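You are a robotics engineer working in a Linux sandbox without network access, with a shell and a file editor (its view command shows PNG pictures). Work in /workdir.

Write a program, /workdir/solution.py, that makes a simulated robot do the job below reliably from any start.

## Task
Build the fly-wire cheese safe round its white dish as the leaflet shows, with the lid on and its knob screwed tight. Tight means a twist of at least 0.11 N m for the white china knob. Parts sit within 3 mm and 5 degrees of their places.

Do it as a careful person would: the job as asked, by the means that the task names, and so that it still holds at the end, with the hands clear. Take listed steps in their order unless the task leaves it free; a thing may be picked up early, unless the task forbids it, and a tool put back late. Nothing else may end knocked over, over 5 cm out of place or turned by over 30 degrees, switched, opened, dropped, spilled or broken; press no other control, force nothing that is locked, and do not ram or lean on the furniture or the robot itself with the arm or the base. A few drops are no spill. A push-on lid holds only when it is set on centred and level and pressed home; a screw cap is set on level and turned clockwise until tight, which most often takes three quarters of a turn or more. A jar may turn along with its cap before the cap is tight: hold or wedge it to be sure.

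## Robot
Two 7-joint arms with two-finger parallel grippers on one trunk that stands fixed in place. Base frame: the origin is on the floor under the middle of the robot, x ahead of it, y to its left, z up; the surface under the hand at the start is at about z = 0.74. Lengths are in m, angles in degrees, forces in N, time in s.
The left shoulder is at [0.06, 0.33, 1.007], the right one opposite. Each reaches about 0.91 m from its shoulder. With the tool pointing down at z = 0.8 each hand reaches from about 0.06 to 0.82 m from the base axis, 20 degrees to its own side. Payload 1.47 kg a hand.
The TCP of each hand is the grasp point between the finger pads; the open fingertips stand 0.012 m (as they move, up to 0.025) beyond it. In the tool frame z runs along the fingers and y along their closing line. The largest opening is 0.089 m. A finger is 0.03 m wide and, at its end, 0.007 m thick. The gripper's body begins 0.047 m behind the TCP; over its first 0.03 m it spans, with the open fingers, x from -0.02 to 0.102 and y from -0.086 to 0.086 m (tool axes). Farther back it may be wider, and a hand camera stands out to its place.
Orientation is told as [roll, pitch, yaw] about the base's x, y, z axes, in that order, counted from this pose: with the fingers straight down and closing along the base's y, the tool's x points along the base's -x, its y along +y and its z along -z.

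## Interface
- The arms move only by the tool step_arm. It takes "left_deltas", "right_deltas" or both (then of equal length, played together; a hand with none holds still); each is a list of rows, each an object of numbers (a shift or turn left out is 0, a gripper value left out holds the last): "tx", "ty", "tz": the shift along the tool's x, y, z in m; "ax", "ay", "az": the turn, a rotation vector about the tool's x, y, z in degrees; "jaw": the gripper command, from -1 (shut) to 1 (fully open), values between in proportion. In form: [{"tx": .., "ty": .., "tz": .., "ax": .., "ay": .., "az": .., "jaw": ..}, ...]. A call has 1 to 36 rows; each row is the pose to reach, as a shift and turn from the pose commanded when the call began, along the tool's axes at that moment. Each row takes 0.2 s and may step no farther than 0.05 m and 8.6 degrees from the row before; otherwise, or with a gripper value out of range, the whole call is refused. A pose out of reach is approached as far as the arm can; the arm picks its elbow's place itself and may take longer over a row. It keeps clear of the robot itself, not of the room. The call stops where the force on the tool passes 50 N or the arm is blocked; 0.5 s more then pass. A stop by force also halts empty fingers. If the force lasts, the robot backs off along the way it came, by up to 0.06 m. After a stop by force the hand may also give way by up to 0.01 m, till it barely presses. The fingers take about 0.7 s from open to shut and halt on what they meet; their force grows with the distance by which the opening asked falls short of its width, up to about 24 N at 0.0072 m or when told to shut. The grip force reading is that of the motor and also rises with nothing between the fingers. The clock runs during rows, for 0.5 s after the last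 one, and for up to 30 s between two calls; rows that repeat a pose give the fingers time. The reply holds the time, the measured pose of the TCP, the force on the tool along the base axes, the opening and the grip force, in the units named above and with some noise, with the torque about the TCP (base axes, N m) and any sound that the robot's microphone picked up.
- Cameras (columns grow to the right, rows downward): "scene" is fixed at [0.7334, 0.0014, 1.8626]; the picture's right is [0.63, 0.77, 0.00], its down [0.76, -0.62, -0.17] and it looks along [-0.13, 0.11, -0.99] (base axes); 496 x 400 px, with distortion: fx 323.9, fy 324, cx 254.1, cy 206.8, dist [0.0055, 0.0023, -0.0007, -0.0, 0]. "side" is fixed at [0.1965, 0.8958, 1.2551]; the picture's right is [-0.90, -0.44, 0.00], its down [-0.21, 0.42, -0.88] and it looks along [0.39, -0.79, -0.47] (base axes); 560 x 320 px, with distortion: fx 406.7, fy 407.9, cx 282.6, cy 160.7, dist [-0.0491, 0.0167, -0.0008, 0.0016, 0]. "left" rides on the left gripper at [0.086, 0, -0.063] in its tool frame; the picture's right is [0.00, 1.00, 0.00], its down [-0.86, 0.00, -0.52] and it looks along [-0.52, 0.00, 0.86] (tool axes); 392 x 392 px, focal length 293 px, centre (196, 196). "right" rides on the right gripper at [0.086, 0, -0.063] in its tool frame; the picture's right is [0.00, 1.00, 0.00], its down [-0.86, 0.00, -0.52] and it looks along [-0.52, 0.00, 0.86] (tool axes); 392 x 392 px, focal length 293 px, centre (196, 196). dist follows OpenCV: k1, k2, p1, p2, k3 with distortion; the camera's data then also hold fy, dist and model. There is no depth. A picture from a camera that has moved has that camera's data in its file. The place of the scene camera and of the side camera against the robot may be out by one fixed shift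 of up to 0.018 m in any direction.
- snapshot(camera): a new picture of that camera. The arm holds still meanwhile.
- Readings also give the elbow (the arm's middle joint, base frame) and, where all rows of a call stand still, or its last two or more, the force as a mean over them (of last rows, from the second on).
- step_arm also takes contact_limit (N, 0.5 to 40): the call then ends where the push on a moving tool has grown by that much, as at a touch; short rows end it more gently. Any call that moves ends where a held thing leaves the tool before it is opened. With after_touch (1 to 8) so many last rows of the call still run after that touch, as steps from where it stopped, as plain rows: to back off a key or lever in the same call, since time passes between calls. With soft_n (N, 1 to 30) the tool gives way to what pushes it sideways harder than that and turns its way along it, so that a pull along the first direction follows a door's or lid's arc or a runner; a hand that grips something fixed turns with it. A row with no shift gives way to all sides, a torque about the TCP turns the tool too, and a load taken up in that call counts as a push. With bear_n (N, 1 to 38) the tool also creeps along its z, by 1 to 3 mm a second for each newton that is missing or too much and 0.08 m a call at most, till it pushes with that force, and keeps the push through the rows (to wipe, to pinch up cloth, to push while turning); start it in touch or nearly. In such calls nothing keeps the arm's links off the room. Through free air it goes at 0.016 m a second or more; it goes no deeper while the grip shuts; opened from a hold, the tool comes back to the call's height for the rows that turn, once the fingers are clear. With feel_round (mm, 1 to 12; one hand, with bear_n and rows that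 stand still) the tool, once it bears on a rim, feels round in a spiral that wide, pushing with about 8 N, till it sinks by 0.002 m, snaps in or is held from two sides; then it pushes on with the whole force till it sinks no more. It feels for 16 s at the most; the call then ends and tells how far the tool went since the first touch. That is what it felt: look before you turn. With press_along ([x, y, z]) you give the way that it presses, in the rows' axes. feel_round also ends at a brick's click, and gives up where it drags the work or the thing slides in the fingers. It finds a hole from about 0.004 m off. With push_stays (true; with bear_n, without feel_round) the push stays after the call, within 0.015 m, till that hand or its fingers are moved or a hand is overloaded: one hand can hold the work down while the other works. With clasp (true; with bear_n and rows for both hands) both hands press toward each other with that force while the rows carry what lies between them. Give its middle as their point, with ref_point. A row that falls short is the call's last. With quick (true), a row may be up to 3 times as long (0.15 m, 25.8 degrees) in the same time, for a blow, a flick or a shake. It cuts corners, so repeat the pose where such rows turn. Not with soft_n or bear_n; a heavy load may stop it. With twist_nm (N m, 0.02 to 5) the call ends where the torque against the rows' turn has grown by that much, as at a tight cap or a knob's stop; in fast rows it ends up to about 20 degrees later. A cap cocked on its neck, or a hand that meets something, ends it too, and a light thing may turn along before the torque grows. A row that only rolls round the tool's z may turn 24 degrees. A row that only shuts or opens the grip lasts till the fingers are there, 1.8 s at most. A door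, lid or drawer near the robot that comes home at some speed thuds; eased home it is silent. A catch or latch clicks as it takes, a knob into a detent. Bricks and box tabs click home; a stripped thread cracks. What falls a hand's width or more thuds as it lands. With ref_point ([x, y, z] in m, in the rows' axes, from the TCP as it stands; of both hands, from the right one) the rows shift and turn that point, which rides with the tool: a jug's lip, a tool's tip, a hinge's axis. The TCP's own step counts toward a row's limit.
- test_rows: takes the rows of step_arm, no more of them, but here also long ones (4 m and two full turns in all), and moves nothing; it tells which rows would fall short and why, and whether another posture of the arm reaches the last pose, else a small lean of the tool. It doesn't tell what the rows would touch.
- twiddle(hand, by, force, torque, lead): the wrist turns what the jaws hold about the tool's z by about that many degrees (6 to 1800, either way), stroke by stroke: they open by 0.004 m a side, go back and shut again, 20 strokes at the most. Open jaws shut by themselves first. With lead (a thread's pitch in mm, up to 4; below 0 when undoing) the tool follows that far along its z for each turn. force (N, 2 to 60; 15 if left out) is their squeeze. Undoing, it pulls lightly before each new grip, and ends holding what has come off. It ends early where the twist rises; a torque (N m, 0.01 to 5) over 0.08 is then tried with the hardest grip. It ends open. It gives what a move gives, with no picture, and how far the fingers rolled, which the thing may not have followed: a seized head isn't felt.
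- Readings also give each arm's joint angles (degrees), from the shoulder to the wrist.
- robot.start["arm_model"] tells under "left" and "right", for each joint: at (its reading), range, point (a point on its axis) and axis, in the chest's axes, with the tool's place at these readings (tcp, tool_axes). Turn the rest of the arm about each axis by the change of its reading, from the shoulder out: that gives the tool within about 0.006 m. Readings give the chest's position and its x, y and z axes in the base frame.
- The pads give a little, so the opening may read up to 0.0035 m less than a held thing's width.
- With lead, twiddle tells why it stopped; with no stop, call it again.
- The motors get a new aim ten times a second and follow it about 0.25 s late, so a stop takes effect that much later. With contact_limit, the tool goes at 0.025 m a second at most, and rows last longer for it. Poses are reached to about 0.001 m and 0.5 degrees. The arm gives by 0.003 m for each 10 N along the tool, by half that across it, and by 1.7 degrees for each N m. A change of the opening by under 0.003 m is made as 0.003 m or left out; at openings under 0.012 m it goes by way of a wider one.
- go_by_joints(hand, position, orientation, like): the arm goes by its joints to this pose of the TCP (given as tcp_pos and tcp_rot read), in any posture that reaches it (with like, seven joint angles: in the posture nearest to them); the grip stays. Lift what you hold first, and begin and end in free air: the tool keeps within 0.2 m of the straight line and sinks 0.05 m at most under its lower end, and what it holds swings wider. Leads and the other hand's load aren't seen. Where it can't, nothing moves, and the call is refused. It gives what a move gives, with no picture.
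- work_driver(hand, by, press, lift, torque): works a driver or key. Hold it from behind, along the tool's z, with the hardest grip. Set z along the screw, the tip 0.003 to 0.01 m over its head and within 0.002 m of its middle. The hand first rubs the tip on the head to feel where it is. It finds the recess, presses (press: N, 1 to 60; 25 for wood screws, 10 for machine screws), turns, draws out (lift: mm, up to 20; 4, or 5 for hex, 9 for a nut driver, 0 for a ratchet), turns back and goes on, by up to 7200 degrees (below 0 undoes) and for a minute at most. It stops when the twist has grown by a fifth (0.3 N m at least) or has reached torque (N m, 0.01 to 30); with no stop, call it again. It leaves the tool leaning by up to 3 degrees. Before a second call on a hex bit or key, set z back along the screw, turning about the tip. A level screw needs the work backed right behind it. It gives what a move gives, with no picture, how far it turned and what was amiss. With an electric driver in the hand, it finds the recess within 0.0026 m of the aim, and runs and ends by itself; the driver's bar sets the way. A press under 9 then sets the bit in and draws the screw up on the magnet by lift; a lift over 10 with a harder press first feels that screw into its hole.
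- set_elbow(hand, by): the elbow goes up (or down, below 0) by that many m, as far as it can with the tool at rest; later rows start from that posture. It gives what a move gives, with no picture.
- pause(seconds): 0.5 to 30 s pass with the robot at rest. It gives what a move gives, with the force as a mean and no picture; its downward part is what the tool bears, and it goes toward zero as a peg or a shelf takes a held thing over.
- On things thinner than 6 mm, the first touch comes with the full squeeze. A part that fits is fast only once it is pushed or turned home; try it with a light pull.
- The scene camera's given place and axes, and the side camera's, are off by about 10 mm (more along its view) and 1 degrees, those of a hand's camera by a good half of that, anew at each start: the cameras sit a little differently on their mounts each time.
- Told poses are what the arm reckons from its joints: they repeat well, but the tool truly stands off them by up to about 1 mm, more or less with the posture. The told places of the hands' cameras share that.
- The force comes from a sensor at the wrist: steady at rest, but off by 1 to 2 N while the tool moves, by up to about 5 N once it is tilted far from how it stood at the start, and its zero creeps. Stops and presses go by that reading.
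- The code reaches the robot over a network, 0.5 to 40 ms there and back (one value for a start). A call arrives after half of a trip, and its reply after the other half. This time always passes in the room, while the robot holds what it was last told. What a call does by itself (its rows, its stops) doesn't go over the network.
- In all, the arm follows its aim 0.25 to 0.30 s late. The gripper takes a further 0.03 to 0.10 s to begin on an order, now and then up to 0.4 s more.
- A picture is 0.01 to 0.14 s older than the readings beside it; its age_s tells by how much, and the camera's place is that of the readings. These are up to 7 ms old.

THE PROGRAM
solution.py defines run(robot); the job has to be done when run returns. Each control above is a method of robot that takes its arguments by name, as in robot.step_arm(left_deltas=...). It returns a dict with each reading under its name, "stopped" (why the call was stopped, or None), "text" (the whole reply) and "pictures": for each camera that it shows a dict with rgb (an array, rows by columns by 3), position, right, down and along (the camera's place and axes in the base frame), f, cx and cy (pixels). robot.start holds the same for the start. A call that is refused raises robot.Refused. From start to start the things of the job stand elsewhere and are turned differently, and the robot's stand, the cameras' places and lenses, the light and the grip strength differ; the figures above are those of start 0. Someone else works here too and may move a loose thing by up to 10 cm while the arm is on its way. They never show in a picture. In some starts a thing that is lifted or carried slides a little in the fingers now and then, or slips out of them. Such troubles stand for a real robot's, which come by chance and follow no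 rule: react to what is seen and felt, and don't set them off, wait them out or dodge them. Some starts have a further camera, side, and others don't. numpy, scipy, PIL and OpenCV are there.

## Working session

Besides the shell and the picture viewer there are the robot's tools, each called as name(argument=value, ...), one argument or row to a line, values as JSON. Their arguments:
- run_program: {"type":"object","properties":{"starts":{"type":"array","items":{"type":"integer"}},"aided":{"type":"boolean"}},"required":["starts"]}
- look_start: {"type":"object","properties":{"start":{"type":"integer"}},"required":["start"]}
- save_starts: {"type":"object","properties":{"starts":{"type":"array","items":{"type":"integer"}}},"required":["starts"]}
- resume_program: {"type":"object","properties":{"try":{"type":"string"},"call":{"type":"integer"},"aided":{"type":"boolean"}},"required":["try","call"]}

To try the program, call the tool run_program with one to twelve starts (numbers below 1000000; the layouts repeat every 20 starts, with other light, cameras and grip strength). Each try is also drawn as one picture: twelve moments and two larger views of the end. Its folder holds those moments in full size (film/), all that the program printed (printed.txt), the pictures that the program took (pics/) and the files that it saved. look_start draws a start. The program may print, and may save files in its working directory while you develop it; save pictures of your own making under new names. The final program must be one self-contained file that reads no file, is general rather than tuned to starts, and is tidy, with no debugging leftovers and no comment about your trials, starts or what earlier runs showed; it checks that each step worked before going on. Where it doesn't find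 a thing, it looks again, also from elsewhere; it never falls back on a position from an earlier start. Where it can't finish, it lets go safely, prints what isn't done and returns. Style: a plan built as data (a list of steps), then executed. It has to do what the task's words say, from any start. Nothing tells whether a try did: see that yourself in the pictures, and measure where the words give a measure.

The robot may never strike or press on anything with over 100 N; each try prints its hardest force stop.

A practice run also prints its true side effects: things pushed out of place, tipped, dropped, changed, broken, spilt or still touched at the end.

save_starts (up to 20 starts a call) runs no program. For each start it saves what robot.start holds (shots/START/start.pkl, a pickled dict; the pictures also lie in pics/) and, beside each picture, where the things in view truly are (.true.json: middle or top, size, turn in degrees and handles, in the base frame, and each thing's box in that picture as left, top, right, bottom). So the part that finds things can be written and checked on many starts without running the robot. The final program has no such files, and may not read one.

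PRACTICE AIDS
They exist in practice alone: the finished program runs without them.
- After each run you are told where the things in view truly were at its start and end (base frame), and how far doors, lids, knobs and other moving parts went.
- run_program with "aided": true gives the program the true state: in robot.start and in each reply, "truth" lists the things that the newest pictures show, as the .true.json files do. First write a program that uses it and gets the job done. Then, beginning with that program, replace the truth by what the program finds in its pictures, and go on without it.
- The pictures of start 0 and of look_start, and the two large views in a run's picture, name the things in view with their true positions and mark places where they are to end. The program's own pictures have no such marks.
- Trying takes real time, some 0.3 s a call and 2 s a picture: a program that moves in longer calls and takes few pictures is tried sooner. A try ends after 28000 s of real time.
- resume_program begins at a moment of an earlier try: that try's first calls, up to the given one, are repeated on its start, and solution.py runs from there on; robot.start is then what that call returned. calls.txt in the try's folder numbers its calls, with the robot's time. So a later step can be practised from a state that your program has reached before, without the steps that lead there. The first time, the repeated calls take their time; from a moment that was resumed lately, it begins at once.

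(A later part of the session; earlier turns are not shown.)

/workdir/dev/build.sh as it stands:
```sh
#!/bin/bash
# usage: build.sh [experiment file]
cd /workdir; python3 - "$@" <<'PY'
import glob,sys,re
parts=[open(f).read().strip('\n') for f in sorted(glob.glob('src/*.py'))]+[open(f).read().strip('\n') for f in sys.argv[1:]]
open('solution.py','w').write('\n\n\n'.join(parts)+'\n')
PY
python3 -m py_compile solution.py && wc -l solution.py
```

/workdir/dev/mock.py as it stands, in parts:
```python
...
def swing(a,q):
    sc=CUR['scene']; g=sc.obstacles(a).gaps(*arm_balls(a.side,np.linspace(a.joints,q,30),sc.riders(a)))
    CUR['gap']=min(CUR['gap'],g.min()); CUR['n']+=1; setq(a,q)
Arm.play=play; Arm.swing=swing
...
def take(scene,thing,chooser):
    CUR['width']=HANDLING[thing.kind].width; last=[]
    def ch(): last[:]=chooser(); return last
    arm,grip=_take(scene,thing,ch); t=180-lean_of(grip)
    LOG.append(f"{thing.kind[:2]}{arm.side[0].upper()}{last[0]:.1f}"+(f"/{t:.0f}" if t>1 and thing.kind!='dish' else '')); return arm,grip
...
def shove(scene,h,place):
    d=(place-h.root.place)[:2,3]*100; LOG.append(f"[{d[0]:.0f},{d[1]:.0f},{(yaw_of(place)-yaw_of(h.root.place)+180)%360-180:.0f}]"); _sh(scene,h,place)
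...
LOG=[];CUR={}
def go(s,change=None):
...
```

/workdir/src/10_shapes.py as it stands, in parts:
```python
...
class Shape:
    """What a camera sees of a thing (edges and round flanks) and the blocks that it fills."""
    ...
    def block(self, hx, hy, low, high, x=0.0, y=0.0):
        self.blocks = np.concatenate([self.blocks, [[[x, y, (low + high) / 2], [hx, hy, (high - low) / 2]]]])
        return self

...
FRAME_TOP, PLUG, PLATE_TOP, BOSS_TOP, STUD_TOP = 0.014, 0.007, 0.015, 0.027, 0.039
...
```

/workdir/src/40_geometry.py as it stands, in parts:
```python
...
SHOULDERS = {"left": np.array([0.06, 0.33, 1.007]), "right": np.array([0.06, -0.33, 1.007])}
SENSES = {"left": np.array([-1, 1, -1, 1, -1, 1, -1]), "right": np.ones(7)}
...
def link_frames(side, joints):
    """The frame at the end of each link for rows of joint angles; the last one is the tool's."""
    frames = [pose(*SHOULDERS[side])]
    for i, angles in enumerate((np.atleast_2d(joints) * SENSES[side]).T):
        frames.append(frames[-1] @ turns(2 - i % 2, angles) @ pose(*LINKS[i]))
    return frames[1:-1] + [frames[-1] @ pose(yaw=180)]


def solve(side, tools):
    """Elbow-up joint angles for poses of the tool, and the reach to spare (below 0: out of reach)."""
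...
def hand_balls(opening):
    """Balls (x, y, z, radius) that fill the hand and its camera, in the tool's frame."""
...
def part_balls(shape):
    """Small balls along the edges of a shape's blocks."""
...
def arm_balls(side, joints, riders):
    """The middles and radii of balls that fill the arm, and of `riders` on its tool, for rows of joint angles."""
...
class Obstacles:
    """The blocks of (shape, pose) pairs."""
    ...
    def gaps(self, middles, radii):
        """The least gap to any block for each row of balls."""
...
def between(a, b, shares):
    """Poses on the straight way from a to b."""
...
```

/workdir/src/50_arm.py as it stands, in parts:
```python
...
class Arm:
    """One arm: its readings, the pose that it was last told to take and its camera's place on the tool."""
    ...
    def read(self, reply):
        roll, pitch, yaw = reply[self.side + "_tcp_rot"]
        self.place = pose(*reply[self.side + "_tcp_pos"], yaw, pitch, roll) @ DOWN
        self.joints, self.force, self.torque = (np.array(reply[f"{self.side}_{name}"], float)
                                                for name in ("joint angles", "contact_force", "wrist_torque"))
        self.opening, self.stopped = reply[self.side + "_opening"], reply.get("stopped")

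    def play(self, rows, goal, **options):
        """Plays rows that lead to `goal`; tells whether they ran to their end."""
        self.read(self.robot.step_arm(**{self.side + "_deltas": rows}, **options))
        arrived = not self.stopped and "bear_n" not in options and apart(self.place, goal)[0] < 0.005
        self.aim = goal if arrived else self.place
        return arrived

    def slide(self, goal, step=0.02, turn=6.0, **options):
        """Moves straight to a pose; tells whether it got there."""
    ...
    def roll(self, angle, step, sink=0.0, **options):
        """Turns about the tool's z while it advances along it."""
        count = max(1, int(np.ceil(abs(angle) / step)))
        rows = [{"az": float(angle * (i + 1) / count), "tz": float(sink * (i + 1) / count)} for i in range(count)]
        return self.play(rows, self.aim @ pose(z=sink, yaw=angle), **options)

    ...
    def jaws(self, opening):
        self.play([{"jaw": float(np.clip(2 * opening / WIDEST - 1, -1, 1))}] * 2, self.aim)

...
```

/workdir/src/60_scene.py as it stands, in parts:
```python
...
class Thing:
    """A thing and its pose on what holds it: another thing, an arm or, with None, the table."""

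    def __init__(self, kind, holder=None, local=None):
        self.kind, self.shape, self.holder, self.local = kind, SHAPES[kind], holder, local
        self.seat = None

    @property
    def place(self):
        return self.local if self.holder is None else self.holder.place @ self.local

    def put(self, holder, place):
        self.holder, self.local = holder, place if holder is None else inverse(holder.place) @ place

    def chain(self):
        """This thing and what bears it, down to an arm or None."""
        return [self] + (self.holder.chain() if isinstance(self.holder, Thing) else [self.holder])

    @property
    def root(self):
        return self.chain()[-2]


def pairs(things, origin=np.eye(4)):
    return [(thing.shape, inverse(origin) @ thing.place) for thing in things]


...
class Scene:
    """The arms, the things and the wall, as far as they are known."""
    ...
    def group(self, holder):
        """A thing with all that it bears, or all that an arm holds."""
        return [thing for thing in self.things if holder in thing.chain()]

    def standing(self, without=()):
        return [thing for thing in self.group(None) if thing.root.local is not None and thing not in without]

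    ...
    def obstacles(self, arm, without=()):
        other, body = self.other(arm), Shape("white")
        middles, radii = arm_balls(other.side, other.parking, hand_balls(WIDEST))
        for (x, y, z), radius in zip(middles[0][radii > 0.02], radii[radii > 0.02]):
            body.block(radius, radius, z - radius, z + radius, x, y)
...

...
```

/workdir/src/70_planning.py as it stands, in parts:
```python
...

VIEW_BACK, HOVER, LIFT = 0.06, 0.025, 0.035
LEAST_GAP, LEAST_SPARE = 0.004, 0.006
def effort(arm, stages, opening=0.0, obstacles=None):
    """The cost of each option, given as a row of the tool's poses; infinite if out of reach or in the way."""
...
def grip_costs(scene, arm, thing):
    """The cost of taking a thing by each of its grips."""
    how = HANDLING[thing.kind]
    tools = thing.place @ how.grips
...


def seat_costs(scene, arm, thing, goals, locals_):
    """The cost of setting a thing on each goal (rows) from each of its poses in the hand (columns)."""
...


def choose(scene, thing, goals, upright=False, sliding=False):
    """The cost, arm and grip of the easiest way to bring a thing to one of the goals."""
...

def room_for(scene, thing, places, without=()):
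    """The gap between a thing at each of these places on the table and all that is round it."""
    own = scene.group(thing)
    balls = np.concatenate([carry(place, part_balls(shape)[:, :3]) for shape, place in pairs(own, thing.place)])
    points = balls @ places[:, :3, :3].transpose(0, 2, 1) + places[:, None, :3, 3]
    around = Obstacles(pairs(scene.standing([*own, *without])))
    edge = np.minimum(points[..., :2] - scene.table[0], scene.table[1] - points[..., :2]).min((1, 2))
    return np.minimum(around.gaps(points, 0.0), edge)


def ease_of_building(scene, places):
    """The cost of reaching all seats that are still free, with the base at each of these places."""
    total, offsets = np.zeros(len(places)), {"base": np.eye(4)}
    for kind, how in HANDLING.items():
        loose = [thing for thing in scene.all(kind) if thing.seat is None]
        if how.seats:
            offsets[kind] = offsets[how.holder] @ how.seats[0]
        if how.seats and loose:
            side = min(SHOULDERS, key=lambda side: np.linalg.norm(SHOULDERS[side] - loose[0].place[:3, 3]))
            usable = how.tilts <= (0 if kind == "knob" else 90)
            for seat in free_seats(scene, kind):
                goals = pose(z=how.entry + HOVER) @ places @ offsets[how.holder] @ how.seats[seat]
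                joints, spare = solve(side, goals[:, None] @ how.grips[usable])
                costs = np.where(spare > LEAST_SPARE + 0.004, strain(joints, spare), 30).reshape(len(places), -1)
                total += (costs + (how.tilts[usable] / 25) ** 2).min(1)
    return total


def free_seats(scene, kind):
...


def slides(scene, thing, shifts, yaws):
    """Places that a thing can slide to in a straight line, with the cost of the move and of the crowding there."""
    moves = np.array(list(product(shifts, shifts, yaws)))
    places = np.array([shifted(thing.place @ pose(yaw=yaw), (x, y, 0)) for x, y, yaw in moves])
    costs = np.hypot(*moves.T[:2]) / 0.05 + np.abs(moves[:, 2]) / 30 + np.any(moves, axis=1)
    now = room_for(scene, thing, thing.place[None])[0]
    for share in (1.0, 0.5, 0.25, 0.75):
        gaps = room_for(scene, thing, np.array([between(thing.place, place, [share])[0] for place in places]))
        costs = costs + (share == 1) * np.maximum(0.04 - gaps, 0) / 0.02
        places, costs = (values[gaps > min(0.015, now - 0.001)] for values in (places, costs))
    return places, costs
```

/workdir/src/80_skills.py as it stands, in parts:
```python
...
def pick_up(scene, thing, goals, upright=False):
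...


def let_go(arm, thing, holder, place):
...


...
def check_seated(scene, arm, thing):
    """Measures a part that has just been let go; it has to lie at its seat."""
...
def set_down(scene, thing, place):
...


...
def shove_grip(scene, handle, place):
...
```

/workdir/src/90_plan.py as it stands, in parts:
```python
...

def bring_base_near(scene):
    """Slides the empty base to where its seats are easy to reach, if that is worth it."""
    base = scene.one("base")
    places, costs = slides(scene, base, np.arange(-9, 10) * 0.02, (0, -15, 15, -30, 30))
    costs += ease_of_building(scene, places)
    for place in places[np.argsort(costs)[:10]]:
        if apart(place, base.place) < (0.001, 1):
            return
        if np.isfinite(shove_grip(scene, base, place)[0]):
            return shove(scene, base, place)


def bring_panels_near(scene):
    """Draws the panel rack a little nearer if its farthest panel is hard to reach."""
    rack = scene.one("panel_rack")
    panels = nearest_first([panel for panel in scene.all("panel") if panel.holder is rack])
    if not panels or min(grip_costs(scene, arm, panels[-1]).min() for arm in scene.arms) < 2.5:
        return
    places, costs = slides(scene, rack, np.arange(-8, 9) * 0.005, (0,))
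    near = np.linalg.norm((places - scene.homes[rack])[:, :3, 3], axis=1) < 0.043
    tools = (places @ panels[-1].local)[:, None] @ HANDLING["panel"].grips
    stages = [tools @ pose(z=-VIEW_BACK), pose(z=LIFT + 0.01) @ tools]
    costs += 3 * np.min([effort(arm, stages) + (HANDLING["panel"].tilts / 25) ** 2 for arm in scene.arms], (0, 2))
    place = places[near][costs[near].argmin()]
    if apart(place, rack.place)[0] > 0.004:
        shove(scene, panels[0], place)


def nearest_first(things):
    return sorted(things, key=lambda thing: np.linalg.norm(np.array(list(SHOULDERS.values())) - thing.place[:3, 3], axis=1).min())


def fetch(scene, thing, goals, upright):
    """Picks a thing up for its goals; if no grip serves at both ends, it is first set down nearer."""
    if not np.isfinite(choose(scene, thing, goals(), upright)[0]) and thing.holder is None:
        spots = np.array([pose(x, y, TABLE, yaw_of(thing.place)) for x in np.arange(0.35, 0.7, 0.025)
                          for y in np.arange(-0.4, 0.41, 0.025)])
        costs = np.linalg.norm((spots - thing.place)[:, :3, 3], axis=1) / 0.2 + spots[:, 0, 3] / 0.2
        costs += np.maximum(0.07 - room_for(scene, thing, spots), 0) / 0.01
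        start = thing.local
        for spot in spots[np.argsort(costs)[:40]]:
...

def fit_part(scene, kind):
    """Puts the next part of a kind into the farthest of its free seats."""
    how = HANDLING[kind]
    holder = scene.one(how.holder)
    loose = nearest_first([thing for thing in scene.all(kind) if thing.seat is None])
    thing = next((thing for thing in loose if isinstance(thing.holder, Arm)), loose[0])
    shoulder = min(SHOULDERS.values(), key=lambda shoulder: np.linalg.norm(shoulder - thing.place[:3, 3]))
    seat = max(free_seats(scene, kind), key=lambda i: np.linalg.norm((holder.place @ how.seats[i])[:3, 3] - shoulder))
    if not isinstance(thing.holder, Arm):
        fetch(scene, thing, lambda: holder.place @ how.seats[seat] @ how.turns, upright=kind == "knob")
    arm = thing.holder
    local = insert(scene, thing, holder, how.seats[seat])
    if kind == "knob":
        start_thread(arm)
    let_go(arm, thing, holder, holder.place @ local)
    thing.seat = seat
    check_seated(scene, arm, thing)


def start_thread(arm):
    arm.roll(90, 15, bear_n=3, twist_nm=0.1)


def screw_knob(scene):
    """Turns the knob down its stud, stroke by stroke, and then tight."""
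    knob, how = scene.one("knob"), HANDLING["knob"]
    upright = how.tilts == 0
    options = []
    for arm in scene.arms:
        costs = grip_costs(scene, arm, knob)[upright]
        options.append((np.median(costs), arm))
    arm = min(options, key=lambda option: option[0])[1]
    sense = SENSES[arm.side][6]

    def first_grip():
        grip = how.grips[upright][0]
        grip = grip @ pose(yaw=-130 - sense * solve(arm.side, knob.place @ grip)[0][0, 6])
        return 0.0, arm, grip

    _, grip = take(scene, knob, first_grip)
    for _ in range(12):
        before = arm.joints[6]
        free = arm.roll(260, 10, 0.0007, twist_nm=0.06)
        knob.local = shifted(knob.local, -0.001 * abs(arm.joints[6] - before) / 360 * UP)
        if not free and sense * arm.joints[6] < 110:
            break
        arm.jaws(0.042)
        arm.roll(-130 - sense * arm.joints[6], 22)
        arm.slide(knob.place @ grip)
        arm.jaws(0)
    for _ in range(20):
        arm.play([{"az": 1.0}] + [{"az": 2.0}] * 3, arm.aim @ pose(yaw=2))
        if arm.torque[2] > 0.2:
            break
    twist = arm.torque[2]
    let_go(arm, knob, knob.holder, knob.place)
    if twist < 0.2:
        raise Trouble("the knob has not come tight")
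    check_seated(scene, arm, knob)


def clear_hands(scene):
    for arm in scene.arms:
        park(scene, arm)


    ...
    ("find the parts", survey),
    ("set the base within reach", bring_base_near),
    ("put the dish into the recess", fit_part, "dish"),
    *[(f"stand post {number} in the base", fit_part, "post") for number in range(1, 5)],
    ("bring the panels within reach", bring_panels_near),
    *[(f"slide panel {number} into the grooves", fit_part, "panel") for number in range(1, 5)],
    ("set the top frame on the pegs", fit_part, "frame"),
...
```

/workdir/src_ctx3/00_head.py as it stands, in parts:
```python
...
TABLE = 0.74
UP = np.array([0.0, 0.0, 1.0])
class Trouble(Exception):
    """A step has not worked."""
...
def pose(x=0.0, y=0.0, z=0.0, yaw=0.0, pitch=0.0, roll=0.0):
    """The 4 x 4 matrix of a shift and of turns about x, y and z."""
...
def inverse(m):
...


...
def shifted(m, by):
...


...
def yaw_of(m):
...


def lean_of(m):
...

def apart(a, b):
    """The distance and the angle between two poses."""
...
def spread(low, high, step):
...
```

```bash
cd /workdir/dev && cat > t5.py <<'EOF'
from mock import *
for s in (5,11,12):
    sc=go(s); print({k:(sc.one(k).place[:2,3].round(3).tolist(),round(yaw_of(sc.one(k).place))) for k in KIT})
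    if s==12: continue
    p=[t for t in sc.all('panel') if t.seat is None][0]; a=sc.arms[0]; how=HANDLING['panel']
    print(p.place[:2,3],np.linalg.norm(p.place[:2,3]-SHOULDERS['left'][:2])); tools=p.place@how.grips
    print(how.tilts); print(grip_costs(sc,a,p))
    for st in (tools@pose(z=-VIEW_BACK),tools,pose(z=LIFT)@tools):
        q,sp=solve('left',st); print(sp.round(3),q[:,6].round(0),(sc.obstacles(a,[p]).gaps(*arm_balls('left',q,hand_balls(.025)))*1e3).round(0))
    b=sc.one('base'); 
    for i in range(4): print(i,free_seats(sc,'panel'),seat_costs(sc,a,p,b.place@how.seats[i]@how.turns,np.linalg.inv(how.grips)).min(0))
EOF
python3 t5.py
```

```text
5 park-20 diL1.9 poL0.4 poL0.0 poL0.0 poL0.0 [-4,1,0] paL0.5 paL0.5 paL0.5 paL0.5 FAIL slide panel 4 into the grooves: no grip was found for the panel gap 15 n34 6s
{'base': ([0.508, -0.039], -5), 'frame': ([0.58, -0.345], -18), 'lid': ([0.727, -0.103], 4), 'panel_rack': ([0.689, 0.206], 78), 'post_rack': ([0.516, 0.208], -69), 'leaflet': ([0.854, -0.072], -3), 'dish': ([0.508, -0.039], -95), 'knob': ([0.777, -0.312], 0)}
[0.7565 0.1912] 0.7102234226523876
[ 0 15 15 30 30  0 15 15 30 30]
[inf inf inf inf inf inf inf inf inf inf]
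[-0.003 -0.007 -0.005 -0.016 -0.012 -0.003 -0.005 -0.007 -0.012 -0.016] [ -91.  -97.  -84. -103.  -78.   89.   96.   83.  102.   77.] [126. 120. 121. 111. 104. 126. 121. 120. 112. 111.]
[ 0.008  0.005  0.007 -0.003  0.001  0.008  0.007  0.005  0.001 -0.003] [ -91.  -99.  -83. -103.  -77.   89.   97.   81.  103.   77.] [67. 64. 64. 62. 62. 67. 64. 64. 62. 62.]
[ 0.002 -0.001  0.001 -0.007 -0.003  0.002  0.001 -0.001 -0.003 -0.007] [ -91.  -96.  -84. -102.  -80.   89.   96.   84.  100.   78.] [102.  99.  99.  96.  97. 102.  99.  99.  97.  96.]
0 [3] [1.05   1.05   1.0799 1.5813 1.5813 1.05   1.05   1.0799 1.5813 1.5813]
1 [3] [1.05   1.05   1.05   1.2785 1.2785 1.05   1.05   1.05   1.2785 1.2785]
2 [3] [1.05   1.2396 1.05   2.7298 2.0597 1.05   1.2396 1.05   2.7298 2.0597]
3 [3] [0.     0.0387 0.     0.3722 0.1529 0.     0.0387 0.     0.3722 0.1529]
11 park-10 [-2,0,15] baL0.0 diL1.9 poL0.8/20 poL0.0 poL0.0 poL0.0 [-4,-1,0] paL0.5 paL1.1/15 paL0.9/15 paL1.0 FAIL slide panel 4 into the grooves: no grip was found for the panel gap 15 n37 6s
{'base': ([0.61, -0.005], 15), 'frame': ([0.539, -0.223], 2), 'lid': ([0.773, -0.235], 15), 'panel_rack': ([0.709, 0.196], 73), 'post_rack': ([0.537, 0.264], -87), 'leaflet': ([0.898, 0.0], 0), 'dish': ([0.61, -0.005], -45), 'knob': ([0.5, -0.078], 0)}
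[0.7751 0.1768] 0.7313674904011549
[ 0 15 15 30 30  0 15 15 30 30]
[inf inf inf inf inf inf inf inf inf inf]
[-0.024 -0.033 -0.02  -0.047 -0.022 -0.024 -0.02  -0.033 -0.022 -0.047] [ -94. -101.  -88. -106.  -82.   86.   92.   79.   98.   74.] [ 99. 106.  74. 106.  40. 101.  91. 106.  72. 106.]
[-0.013 -0.02  -0.01  -0.032 -0.011 -0.013 -0.01  -0.02  -0.011 -0.032] [ -94. -101.  -88. -106.  -82.   86.   92.   79.   98.   74.] [63. 61. 45. 59. 31. 65. 63. 61. 61. 59.]
[-0.019 -0.026 -0.015 -0.036 -0.015 -0.019 -0.015 -0.026 -0.015 -0.036] [ -94. -100.  -89. -105.  -83.   86.   91.   80.   97.   75.] [83. 94. 62. 85. 41. 98. 96. 94. 81. 85.]
0 [2] [   inf 1.2522 1.2522 1.2074 1.2074    inf 1.2522 1.2522 1.2074 1.2074]
1 [2] [   inf 1.05   1.05   1.2146 1.2146    inf 1.05   1.05   1.2146 1.2146]
2 [2] [0.     0.     0.     0.6044 0.7573 0.     0.     0.     0.6044 0.7573]
3 [2] [1.05   1.0679 1.1197 1.714  1.714  1.05   1.0679 1.1197 1.714  1.714 ]
12 park-30 diL1.9 FAIL stand post 1 in the base: no grip was found for the post gap 25 n3 1s
{'base': ([0.686, -0.132], -5), 'frame': ([0.477, -0.182], -3), 'lid': ([0.744, -0.44], -15), 'panel_rack': ([0.692, 0.137], -71), 'post_rack': ([0.467, 0.135], -70), 'leaflet': ([0.858, 0.004], 0), 'dish': ([0.686, -0.132], -5), 'knob': ([0.608, -0.406], 0)}
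```

```bash
cd /workdir && python3 - <<'PY'
p='src/70_planning.py'; s=open(p).read()
s=s.replace('VIEW_BACK, HOVER, LIFT = 0.06, 0.025, 0.035','VIEW_BACK, HOVER, LIFT = 0.055, 0.025, 0.035')
a=s.index('def room_for('); b=s.index('def ease_of_building')
s=s[:a]+'''def room_for(scene, thing, places, around):
    """The gap between a thing at each of these places and the table's edge or the (shape, pose) pairs around."""
    corners = thing.shape.corners(np.eye(4)).reshape(-1, 3)
    outline = part_balls(Shape("").block(*corners.max(0)[:2], 0.008, 0.008))[:, :3]
    points = np.unique(outline, axis=0) @ places[:, :3, :3].transpose(0, 2, 1) + places[:, None, :3, 3]
    edge = np.minimum(points[..., :2] - scene.table[0], scene.table[1] - points[..., :2]).min((1, 2))
    return np.minimum(Obstacles(around).gaps(points, 0.0), edge)


'''+s[b:]
a=s.index('def slides(')
s=s[:a]+'''def slides(scene, thing, shifts, yaws, movable=()):
    """Places that a thing can slide to in a straight line, with their costs and the movable things in the way."""
    moves = np.array([(x, y, yaw) for x, y, yaw in product(shifts, shifts, yaws)])
    ways = np.array([[shifted(thing.place @ pose(yaw=share * yaw), (share * x, share * y, 0)) for x, y, yaw in moves]
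                     for share in np.linspace(0, 1, 5)])

    def crowding(things):
        gaps = np.array([room_for(scene, thing, places, pairs(things)) for places in ways])
        return np.where((gaps > np.minimum(0.012, gaps[0] - 0.001)).all(0), np.maximum(0.04 - gaps[-1], 0) / 0.02, np.inf)

    costs = np.hypot(*moves.T[:2]) / 0.05 + np.abs(moves[:, 2]) / 20 + np.any(moves, axis=1)
    costs += crowding(scene.standing([*scene.group(thing), *movable]))
    ways, costs = ways[:, np.isfinite(costs)], costs[np.isfinite(costs)]
    hindrances = np.array([crowding([other]) for other in movable]).reshape(-1, len(costs))
    in_the_way = [[other for other, cost in zip(movable, column) if cost == np.inf] for column in hindrances.T]
    return ways[-1], costs + np.minimum(hindrances, 4).sum(0), in_the_way
'''
open(p,'w').write(s)

p='src/90_plan.py'; s=open(p).read()
a=s.index('def bring_base_near'); b=s.index('def fit_part(')
s=s[:a]+'''def bring_base_near(scene):
    """Slides the empty base to where its seats are easy to reach, if that is worth it."""
    base, movable = scene.one("base"), [scene.one(kind) for kind in ("frame", "lid", "knob", "dish")]
    places, costs, in_the_way = slides(scene, base, np.arange(-9, 10) * 0.02, (0, -15, 15, -30, 30), movable)
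    for i in np.argsort(costs + ease_of_building(scene, places))[:10]:
        if np.allclose(places[i], base.place):
            return
        if np.isfinite(shove_grip(scene, base, places[i])[0]):
            for thing in in_the_way[i]:
                set_aside(scene, thing, [(base.shape, place) for place in between(base.place, places[i], (0.5, 1))])
            return shove(scene, base, places[i])


def bring_panels_near(scene):
    """Draws the panel rack a little nearer if its farthest panel is hard to reach."""
    rack, how = scene.one("panel_rack"), HANDLING["panel"]
    panels = nearest_first([panel for panel in scene.all("panel") if panel.holder is rack])
    if not panels or min(grip_costs(scene, arm, panels[-1]).min() for arm in scene.arms) < 2.5:
        return
    places, costs, _ = slides(scene, rack, np.arange(-8, 9) * 0.005, (0, -8, 8, -15, 15, -22, 22))
    tools = (places @ panels[-1].local)[:, None] @ how.grips
    reach = [effort(arm, [tools @ pose(z=-VIEW_BACK), pose(z=LIFT) @ tools]) for arm in scene.arms]
    costs += 3 * np.min(reach + (how.tilts / 25) ** 2, (0, 2))
    costs[~np.less([apart(place, scene.homes[rack]) for place in places], (0.043, 23)).all(1)] = np.inf
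    if np.isfinite(costs.min()) and not np.allclose(places[costs.argmin()], rack.place):
        shove(scene, panels[0], places[costs.argmin()])


def nearest_first(things):
    return sorted(things, key=lambda thing: min(np.linalg.norm(at - thing.place[:3, 3]) for at in SHOULDERS.values()))


def set_aside(scene, thing, reserved=(), serves=lambda: True):
    """Moves a part to a free spot on the table, one that is well within reach and `serves`."""
    start = thing.place
    spots = np.array([pose(x, y, TABLE, yaw_of(start)) for x in spread(0.3, 0.75, 0.025) for y in spread(-0.55, 0.55, 0.025)])
    reach = np.min([np.linalg.norm(spots[:, :2, 3] - at[:2], axis=1) for at in SHOULDERS.values()], 0)
    gaps = room_for(scene, thing, spots, pairs(scene.standing([thing])) + list(reserved))
    costs = (np.linalg.norm((spots - start)[:, :3, 3], axis=1) / 0.2 + np.maximum(np.abs(reach - 0.5) - 0.1, 0) / 0.03
             + np.where(gaps > 0.015, np.maximum(0.06 - gaps, 0) / 0.02, np.inf))
    for i in np.argsort(costs)[:min(40, np.isfinite(costs).sum())]:
        thing.local = spots[i]
        good, thing.local = serves(), start
        goals = np.array([spots[i] @ pose(yaw=yaw) for yaw in QUARTERS])
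        if good and np.isfinite(choose(scene, thing, goals)[0]):
            pick_up(scene, thing, lambda: goals)
            return set_down(scene, thing, goals[seat_costs(scene, thing.holder, thing, goals, thing.local[None]).argmin()])
    raise Trouble(f"no free spot was found for the {thing.kind}")


def fetch(scene, thing, goals, upright):
    """Picks a thing up for its goals; if no grip serves at both ends, it is first set down nearer."""
    def serves():
        return np.isfinite(choose(scene, thing, goals(), upright)[0])

    if thing.holder is None and not serves():
        set_aside(scene, thing, serves=serves)
    pick_up(scene, thing, goals, upright)


'''+s[b:]
s=s.replace('''    if kind == "knob":
        start_thread(arm)
''','')
a=s.index('def start_thread'); b=s.index('def clear_hands')
s=s[:a]+'''def screw_knob(scene):
    """Turns the knob down its stud, stroke by stroke, and then tight."""
    knob, how = scene.one("knob"), HANDLING["knob"]

    def wound_back():
        costs = [np.median(grip_costs(scene, arm, knob)[how.tilts == 0]) for arm in scene.arms]
        arm, grip = scene.arms[np.argmin(costs)], how.grips[how.tilts == 0][0]
        wrist = SENSES[arm.side][6] * solve(arm.side, knob.place @ grip)[0][0, 6]
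        return min(costs), arm, grip @ pose(yaw=-STROKE / 2 - wrist)

    arm, grip = take(scene, knob, wound_back)
    arm.roll(90, 15, bear_n=3, twist_nm=0.1)
    tight = False
    for _ in range(14):
        free = arm.roll(STROKE / 2 - arm.wrist, 10, 0.0007, twist_nm=0.06)
        sunk = (arm.wrist + STROKE / 2) / 360 * THREAD
        knob.local = shifted(knob.local, -min(sunk, knob.local[2, 3] - BOSS_TOP) * UP)
        tight = not free and tighten(arm)
        if tight:
            break
        arm.jaws(0.042)
        arm.roll(-STROKE / 2 - arm.wrist, 22)
        arm.slide(knob.place @ grip)
        arm.jaws(0)
    let_go(arm, knob, knob.holder, knob.place)
    if not tight:
        raise Trouble("the knob has not come tight")
    check_seated(scene, arm, knob)


def tighten(arm):
    """Turns on in small steps; tells whether the twist has come to that of a tight knob."""
    twists = [0.0]
    while arm.wrist < 160 and len(twists) < 25 and min(twists[-2:]) < TIGHT:
        arm.play([{"az": 1.0}] + [{"az": 2.0}] * 3, arm.aim @ pose(yaw=2))
        twists.append(arm.torque[2])
    return min(twists[-2:]) >= TIGHT


'''+s[b:]
s=s.replace('''def bring_base_near(scene):''','''STROKE, THREAD, TIGHT = 260, 0.001, 0.18


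def bring_base_near(scene):''')
s=s.replace('''    ("set the base within reach", bring_base_near),''','''    ("bring the panels within reach", bring_panels_near),
    ("set the base within reach", bring_base_near),''').replace('''    ("bring the panels within reach", bring_panels_near),
    *[(f"slide''','''    ("see that the panels are still within reach", bring_panels_near),
    *[(f"slide''')
open(p,'w').write(s)
p='src/50_arm.py'; s=open(p).read()
s=s.replace('''    def play(self,''','''    @property
    def wrist(self):
        """The last joint's angle, counted about the tool's z."""
        return SENSES[self.side][6] * self.joints[6]

    def play(self,''')
open(p,'w').write(s)
PY
cd dev && python3 mock.py
```

```text
0 park-5 diL1.9 poL0.1 poL0.0 poL0.0 poL0.0 paL1.6 paL0.5 paL0.6 paL0.9/15 frR1.6 liR0.6/20 knR0.5 knL0.0 gap 15 n54 9s
1 park-10 [-10,-2,0] baL0.0 diL1.9 poL0.6/20 poL0.0 poL0.0 poL0.0 paL0.9/15 paL0.9/15 paL0.5 paL0.3 frR1.7 liR0.6/20 knR0.5 knL0.0 gap 15 n55 9s
2 park-20 diL1.9 poR0.0 poR0.0 poL0.0 poL0.0 paL0.8 paL0.5 paL0.5 paL0.0 frL1.6 liR0.0 knR1.0 knL0.0 gap 15 n56 8s
3 park-20 [-4,2,0] paL0.5 [4,0,15] baL0.0 diL1.9 poL0.6/20 poL0.0 poL0.0 poL0.0 paL0.9/15 paL0.9/15 paL0.5 paL0.4/15 frR1.6 liR0.0 knR0.6 knL0.0 gap 15 n56 10s
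4 park-30 diL1.9 poR0.4 poR0.0 poL0.3 poR0.0 paR0.5 paL0.5 paL0.5 paL0.0 frR2.2 liR0.0 knR0.5 knL0.0 gap 15 n53 8s
5 park-20 [-4,1,22] paL0.5 [2,2,0] baL0.0 diL1.9 poL0.5 poL0.0 poL0.0 poL0.0 paL0.5 paL0.5 paL0.5 paL0.6/15 frR1.6 liR0.6/20 knR2.4/20 knR0.5 knL0.0 gap 15 n61 10s
6 park-20 diL1.9 poL0.6/20 poL0.0 poL0.0 poL0.0 paL1.1/15 paL0.9/15 paL0.5 paL0.0 frR1.6 liR0.2 knR0.5 knL0.0 gap 15 n53 8s
7 park-20 [-6,2,0] baR0.0 diL2.0 poR0.1 poL0.6/20 poL0.0 poL0.0 paR1.8/15 paL0.9/15 paL0.5 paL0.3 frR1.6 liR0.6/20 knR0.5 knR0.0 gap 15 n59 8s
8 park-30 [2,0,-15] baL0.0 diL1.9 poL0.7/20 poL0.0 poL0.0 poL0.0 paL1.2/15 paL0.9/15 paL0.9/15 paL0.4/15 frR1.6 liR0.0 knR3.0/20 knR0.5 knL0.0 gap 15 n61 8s
9 park-30 [-4,1,0] paL0.5 [-12,2,0] baR0.0 diL1.9 poL0.6/20 poL0.0 poL0.0 poL0.0 paL0.9/15 paL0.9/15 paL0.5 paL0.0 frR1.6 liR0.0 knR0.5 knL0.0 gap 15 n58 10s
10 park-20 [-3,2,0] paL0.8 diL1.9 poL0.6/20 poL0.0 poL0.0 poL0.0 paL0.9/15 paL0.9/15 paL0.5 paL0.4/15 frR1.7 liR0.0 knR2.5/20 knR0.5 knL0.0 gap 15 n57 10s
11 park-10 [-3,3,-22] paL0.5 [-2,2,15] baL0.0 diL1.9 poL0.6/20 poL0.0 poL0.0 poL0.0 paL0.9/15 paL0.9/15 paL0.9/15 paL1.1/15 frL1.6 liR0.6/20 knL1.4 knL0.0 gap 10 n56 10s
12 park-30 frR2.9 [-16,2,0] baR0.0 diL1.9 poR0.0 poL0.0 poL0.0 poL0.0 paL1.4/15 paL0.9/15 paL0.7 paL0.4/15 frR1.6 liR0.1 knR0.5 knL0.0 gap -1 n61 9s
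13 park-20 [-4,1,22] paL0.5 [-10,0,15] baL0.0 diL1.9 poR0.6/20 poL0.0 poL0.0 poL0.0 paL1.4/15 paL0.9/15 paL0.9/15 paL0.4/15 frR1.6 liR0.0 knR0.7 knL0.0 gap 15 n57 9s
14 park-5 [-3,-1,8] paL0.5 diL1.9 poL0.6/20 poL0.0 poL0.0 poL0.0 paL0.9/15 paL0.5 paL0.5 paL0.4/15 frL1.6 liR0.1 knR0.5 knL0.0 gap 15 n55 10s
15 park-5 [-3,-1,22] paL0.5 [-14,-2,-15] baL0.0 diL1.9 poL0.6/20 poL0.0 poL0.0 poL0.0 paL0.9/15 paL0.5 paL0.8 paL0.6/15 frL1.6 liR0.0 knR0.5 knL0.0 gap 15 n56 9s
16 park-20 [-3,1,8] paL1.0 [-2,0,0] baL0.0 diL1.9 poR0.6/20 poL0.0 poL0.0 poL0.0 paR1.3/15 paL0.9/15 paL0.5 paL0.4/15 frR1.6 liR0.6/20 knR0.6 knL0.0 gap 15 n61 10s
17 park-30 [-18,0,0] baR0.1 diL1.9 poR0.6/20 poL0.0 poR0.0 poL0.0 paR0.9/15 paL1.1/15 paL0.5 paL0.8/15 frR1.6 liR0.6/20 knR0.5 knL0.0 gap 15 n57 7s
18 park-10 [-4,1,0] paL0.5 [-8,-2,0] baL0.0 diL1.9 poL0.7/20 poL0.0 poL0.0 poL0.0 paL1.1/15 paL0.9/15 paL0.5 paL0.2 frR1.6 liR0.6/20 knR2.4/20 knR1.3 knL0.0 gap 7 n60 11s
19 park-5 diL1.9 poL0.3 poL0.2 poL0.2 poR0.0 paL0.5 paL0.5 paL0.5 paL1.1 frL1.6 liL0.0 knR2.4/20 knR0.5 knL0.0 gap 15 n55 9s
```

```bash
cd /workdir && sed -i 's|/ 20 + np.any(moves, axis=1)|/ 20 + 3 * np.any(moves, axis=1)|' src/70_planning.py && cd dev && python3 - <<'PY'
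s=open('mock.py').read()
s=s.replace("    CUR['gap']=min(","    if g.min()<0.008: LOG.append(f'<gap {g.min()*1e3:.0f} at {g.argmin()} {a.place[:3,3].round(2)}->{link_frames(a.side,q)[-1][0,:3,3].round(2)}>')\n    CUR['gap']=min(")
open('mock.py','w').write(s)
PY
python3 mock.py 12 18 3 5 8 16
cat > dbg.py <<'EOF'
import pickle, time
np.set_printoptions(precision=1, suppress=True, linewidth=200)
DBG = dict(n=0, t=0, truth={}, log=open('log.txt', 'w', buffering=1))
def say(*a): print(f"{DBG['t']:.0f}", *a, file=DBG['log'])
def p6(m): return np.r_[m[:3, 3] * 1e3, Rotation.from_matrix(m[:3, :3]).as_rotvec(degrees=True)]
_read = Arm.read
def read(self, r):
    _read(self, r); DBG['t'] = r['time']; self.reply = r
    snd = [l for l in r.get('text', '').split('\n') if 'sound' in l or 'heard' in l]
    if self.stopped or snd: say('   stop', self.side[0], str(self.stopped)[:70], self.place[:3, 3] * 1e3, 'F', self.force, *snd)
Arm.read = read
_look = Scene.look
def look(self, arm):
    p = _look(self, arm); DBG['n'] += 1; p.n = DBG['n']
    st = dict(rgb=p.rgb, f=p.focal, cx=p.centre[0] + .5, cy=p.centre[1] + .5, side=arm.side, tool=p.tool, opening=arm.opening, mount=arm.mount,
              things=[(t.kind, self.things.index(t.holder) if isinstance(t.holder, Thing) else t.holder and t.holder.side, t.local) for t in self.things])
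    st['rgb'] = cv2.imencode('.png', p.rgb)[1]; pickle.dump(st, open(f"p{p.n:03d}.pkl", 'wb')); return p
Scene.look = look
_measure = Scene.measure
def measure(self, pictures, thing, doubt, pivot=None, search=True):
    f = _measure(self, pictures, thing, doubt, pivot, search); d = np.asarray(doubt, float); x = np.zeros(6); x[d > 0] = f.x
    if thing.kind != 'leaflet': say(f"   p{pictures[0].n} {thing.kind}{'@hand' if isinstance(thing.holder, Arm) else ''} {f.support:.2f}/{f.count}", (x * [1e3, 1e3, 1e3, 1, 1, 1])[d > 0],
        *([' '.join(f'{s:.1f}' for s, n in f.shares if n > 5)] if len(pictures) == 1 and len(f.shares) > 1 else []))
    return f
Scene.measure = measure
def traced(name, after=lambda r, *a: ''):
    fn = globals()[name]
    def w(*a, **k):
        try: r = fn(*a, **k)
        except Exception as e: say(' ', name, 'RAISED', repr(e)[:200]); raise
        say(' ', name, after(r, *a)); return r
    globals()[name] = w
traced('take', lambda r, sc, t, c: f"{t.kind} {r[0].side} tilt {180 - lean_of(r[1]):.0f} w={r[0].opening * 1e3:.1f} at {t.place[:2, 3] * 1e3} q={r[0].joints.round()}")
traced('lower', lambda r, arm, t, goal, e: f"above {r * 1e3:.1f} err {p6(inverse(goal) @ t.place)} F {arm.force}")
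traced('shove', lambda r, sc, h, place: f"{h.root.kind} miss {p6(inverse(place) @ h.root.place)}")
traced('tighten', lambda r, arm: f"{r} wrist {arm.wrist:.0f} T {arm.torque * 100}")
traced('insert'); traced('check_seated'); traced('survey')
_roll = Arm.roll
def roll(self, *a, **k):
    r = _roll(self, *a, **k); say('   roll', round(a[0]), r, f'wrist {self.wrist:.0f} z {self.place[2, 3] * 1e3:.1f} w {self.opening * 1e3:.1f}', 'F', self.force, 'T', self.torque * 100); return r
Arm.roll = roll
_bear = Arm.bear
def bear(self, *a, **k):
    _bear(self, *a, **k); say('   bear', a, k, self.place[:3, 3] * 1e3, self.force)
Arm.bear = bear
def announce(title, action):
    def w(*a): say('==', title); return action(*a)
    return globals()['survey'] if action.__name__ == 'survey' else w
PLAN = [(t, announce(t, a), *r) for t, a, *r in PLAN]
EOF
cd .. && dev/build.sh dev/dbg.py
```

```text
12 park-30 frR2.9 <gap -1 at 29 [ 0.55 -0.19  0.88]->[ 0.62 -0.45  0.79]> [-16,2,0] baR0.0 diL1.9 poR0.0 poL0.0 poL0.0 poL0.0 paL1.4/15 paL0.9/15 paL0.7 paL0.4/15 frR1.6 liR0.1 knR0.5 knL0.0 gap -1 n61 9s
18 park-10 [-4,1,0] paL0.5 [-8,-2,0] baL0.0 diL1.9 poL0.7/20 poL0.0 poL0.0 poL0.0 paL1.1/15 paL0.9/15 paL0.5 paL0.2 frR1.6 liR0.6/20 knR2.4/20 <gap 7 at 29 [ 0.6  -0.44  0.83]->[ 0.58 -0.45  0.83]> knR1.3 knL0.0 gap 7 n60 11s
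3 park-20 [-4,2,0] paL0.5 [4,0,15] baL0.0 diL1.9 poL0.6/20 poL0.0 poL0.0 poL0.0 paL0.9/15 paL0.9/15 paL0.5 paL0.4/15 frR1.6 liR0.0 knR0.6 knL0.0 gap 15 n56 11s
5 park-20 [-4,1,22] paL0.5 diL1.9 poL0.4 poL0.0 poL0.0 poL0.0 paL0.5 paL0.5 paL0.5 paL0.6/15 frR1.6 liR0.6/20 knR2.4/20 knR0.5 knL0.0 gap 15 n58 10s
8 park-30 [2,0,-15] baL0.0 diL1.9 poL0.7/20 poL0.0 poL0.0 poL0.0 paL1.2/15 paL0.9/15 paL0.9/15 paL0.4/15 frR1.6 liR0.0 knR3.0/20 knR0.5 knL0.0 gap 15 n61 9s
16 park-20 [-3,1,8] paL1.0 diL1.9 poR1.3/20 poL0.6/20 poL0.0 poL0.0 paR1.3/15 paL0.9/15 paL0.5 paL0.4/15 frR1.6 liR0.6/20 knR0.6 knR0.0 gap 15 n58 11s
1460 solution.py
```

run_program(
  starts=[3],
)

```text
start 3: the program crashed; ended at 564 s after 383 calls; force stops 0; side effects: none; picture: runs/016_start3/film.png
truly, at the start (base frame, m): oak safe base middle [0.499, -0.056, 0.751], turned -102.0 degrees; grooved corner post middle [0.449, 0.254, 0.811], turned -87.0 degrees; fly-wire panel middle [0.649, 0.222, 0.798], turned -114.0 degrees; grooved corner post middle [0.451, 0.2, 0.811], turned 3.0 degrees; fly-wire panel middle [0.691, 0.203, 0.798], turned -114.0 degrees; grooved corner post middle [0.454, 0.146, 0.811], turned -87.0 degrees; fly-wire panel middle [0.733, 0.185, 0.798], turned -114.0 degrees; grooved corner post middle [0.457, 0.092, 0.811], turned -177.0 degrees; fly-wire panel middle [0.775, 0.166, 0.798], turned -114.0 degrees; white cheese dish middle [0.502, 0.393, 0.754], turned -31.0 degrees; square top frame middle [0.52, -0.262, 0.747], turned -90.0 degrees; green safe lid middle [0.723, -0.242, 0.759], turned 163.0 degrees; white china knob middle [0.553, -0.441, 0.754], turned -10.0 degrees; post rack middle [0.453, 0.173, 0.751], turned -87.0 degrees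; panel rack middle [0.712, 0.194, 0.75], turned -114.0 degrees
truly, at the end (base frame, m): oak safe base middle [0.538, -0.056, 0.751], turned -87.0 degrees; grooved corner post middle [0.613, -0.125, 0.811], turned 93.0 degrees; fly-wire panel middle [0.61, -0.053, 0.814], turned -87.0 degrees; grooved corner post middle [0.606, 0.019, 0.811], turned -177.0 degrees; fly-wire panel middle [0.542, -0.128, 0.814], turned 3.0 degrees; grooved corner post middle [0.47, -0.132, 0.811], turned 3.0 degrees; fly-wire panel middle [0.533, 0.015, 0.814], turned 3.0 degrees; grooved corner post middle [0.462, 0.012, 0.811], turned -87.0 degrees; fly-wire panel middle [0.465, -0.059, 0.814], turned -87.0 degrees; white cheese dish middle [0.537, -0.058, 0.77], turned -119.0 degrees; square top frame middle [0.52, -0.262, 0.747], turned -90.0 degrees; green safe lid middle [0.723, -0.242, 0.759], turned 163.0 degrees; white china knob middle [0.553, -0.441, 0.754], turned -10.0 degrees; living room light switch middle [0.55, -0.587, 1.15], slid to -0.0 (shut 0.0, open 0.003); post rack middle [0.452, 0.173, 0.751], turned -87.0 degrees; panel rack middle [0.685, 0.204, 0.75], turned -122.0 degrees
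truly, parts that move: living room light switch slides from 0 (shut) to 3 (open) mm: -0 at the start, -0 to -0 on the way, -0 at the end
slide panel 3 into the grooves: the panel does not lie as it should
slide panel 3 into the grooves: the base is not where it was
Traceback (most recent call last):
  File "solution.py", line 1402, in run
    action(scene, *arguments)
    ~~~~~~^^^^^^^^^^^^^^^^^^^
  File "solution.py", line 1458, in w
    def w(*a): say('==', title); return action(*a)
                                        ~~~~~~^^^^
  File "solution.py", line 1323, in fit_part
    thing = next((thing for thing in loose if isinstance(thing.holder, Arm)), loose[0])
                                                                              ~~~~~^^^
IndexError: list index out of range
```

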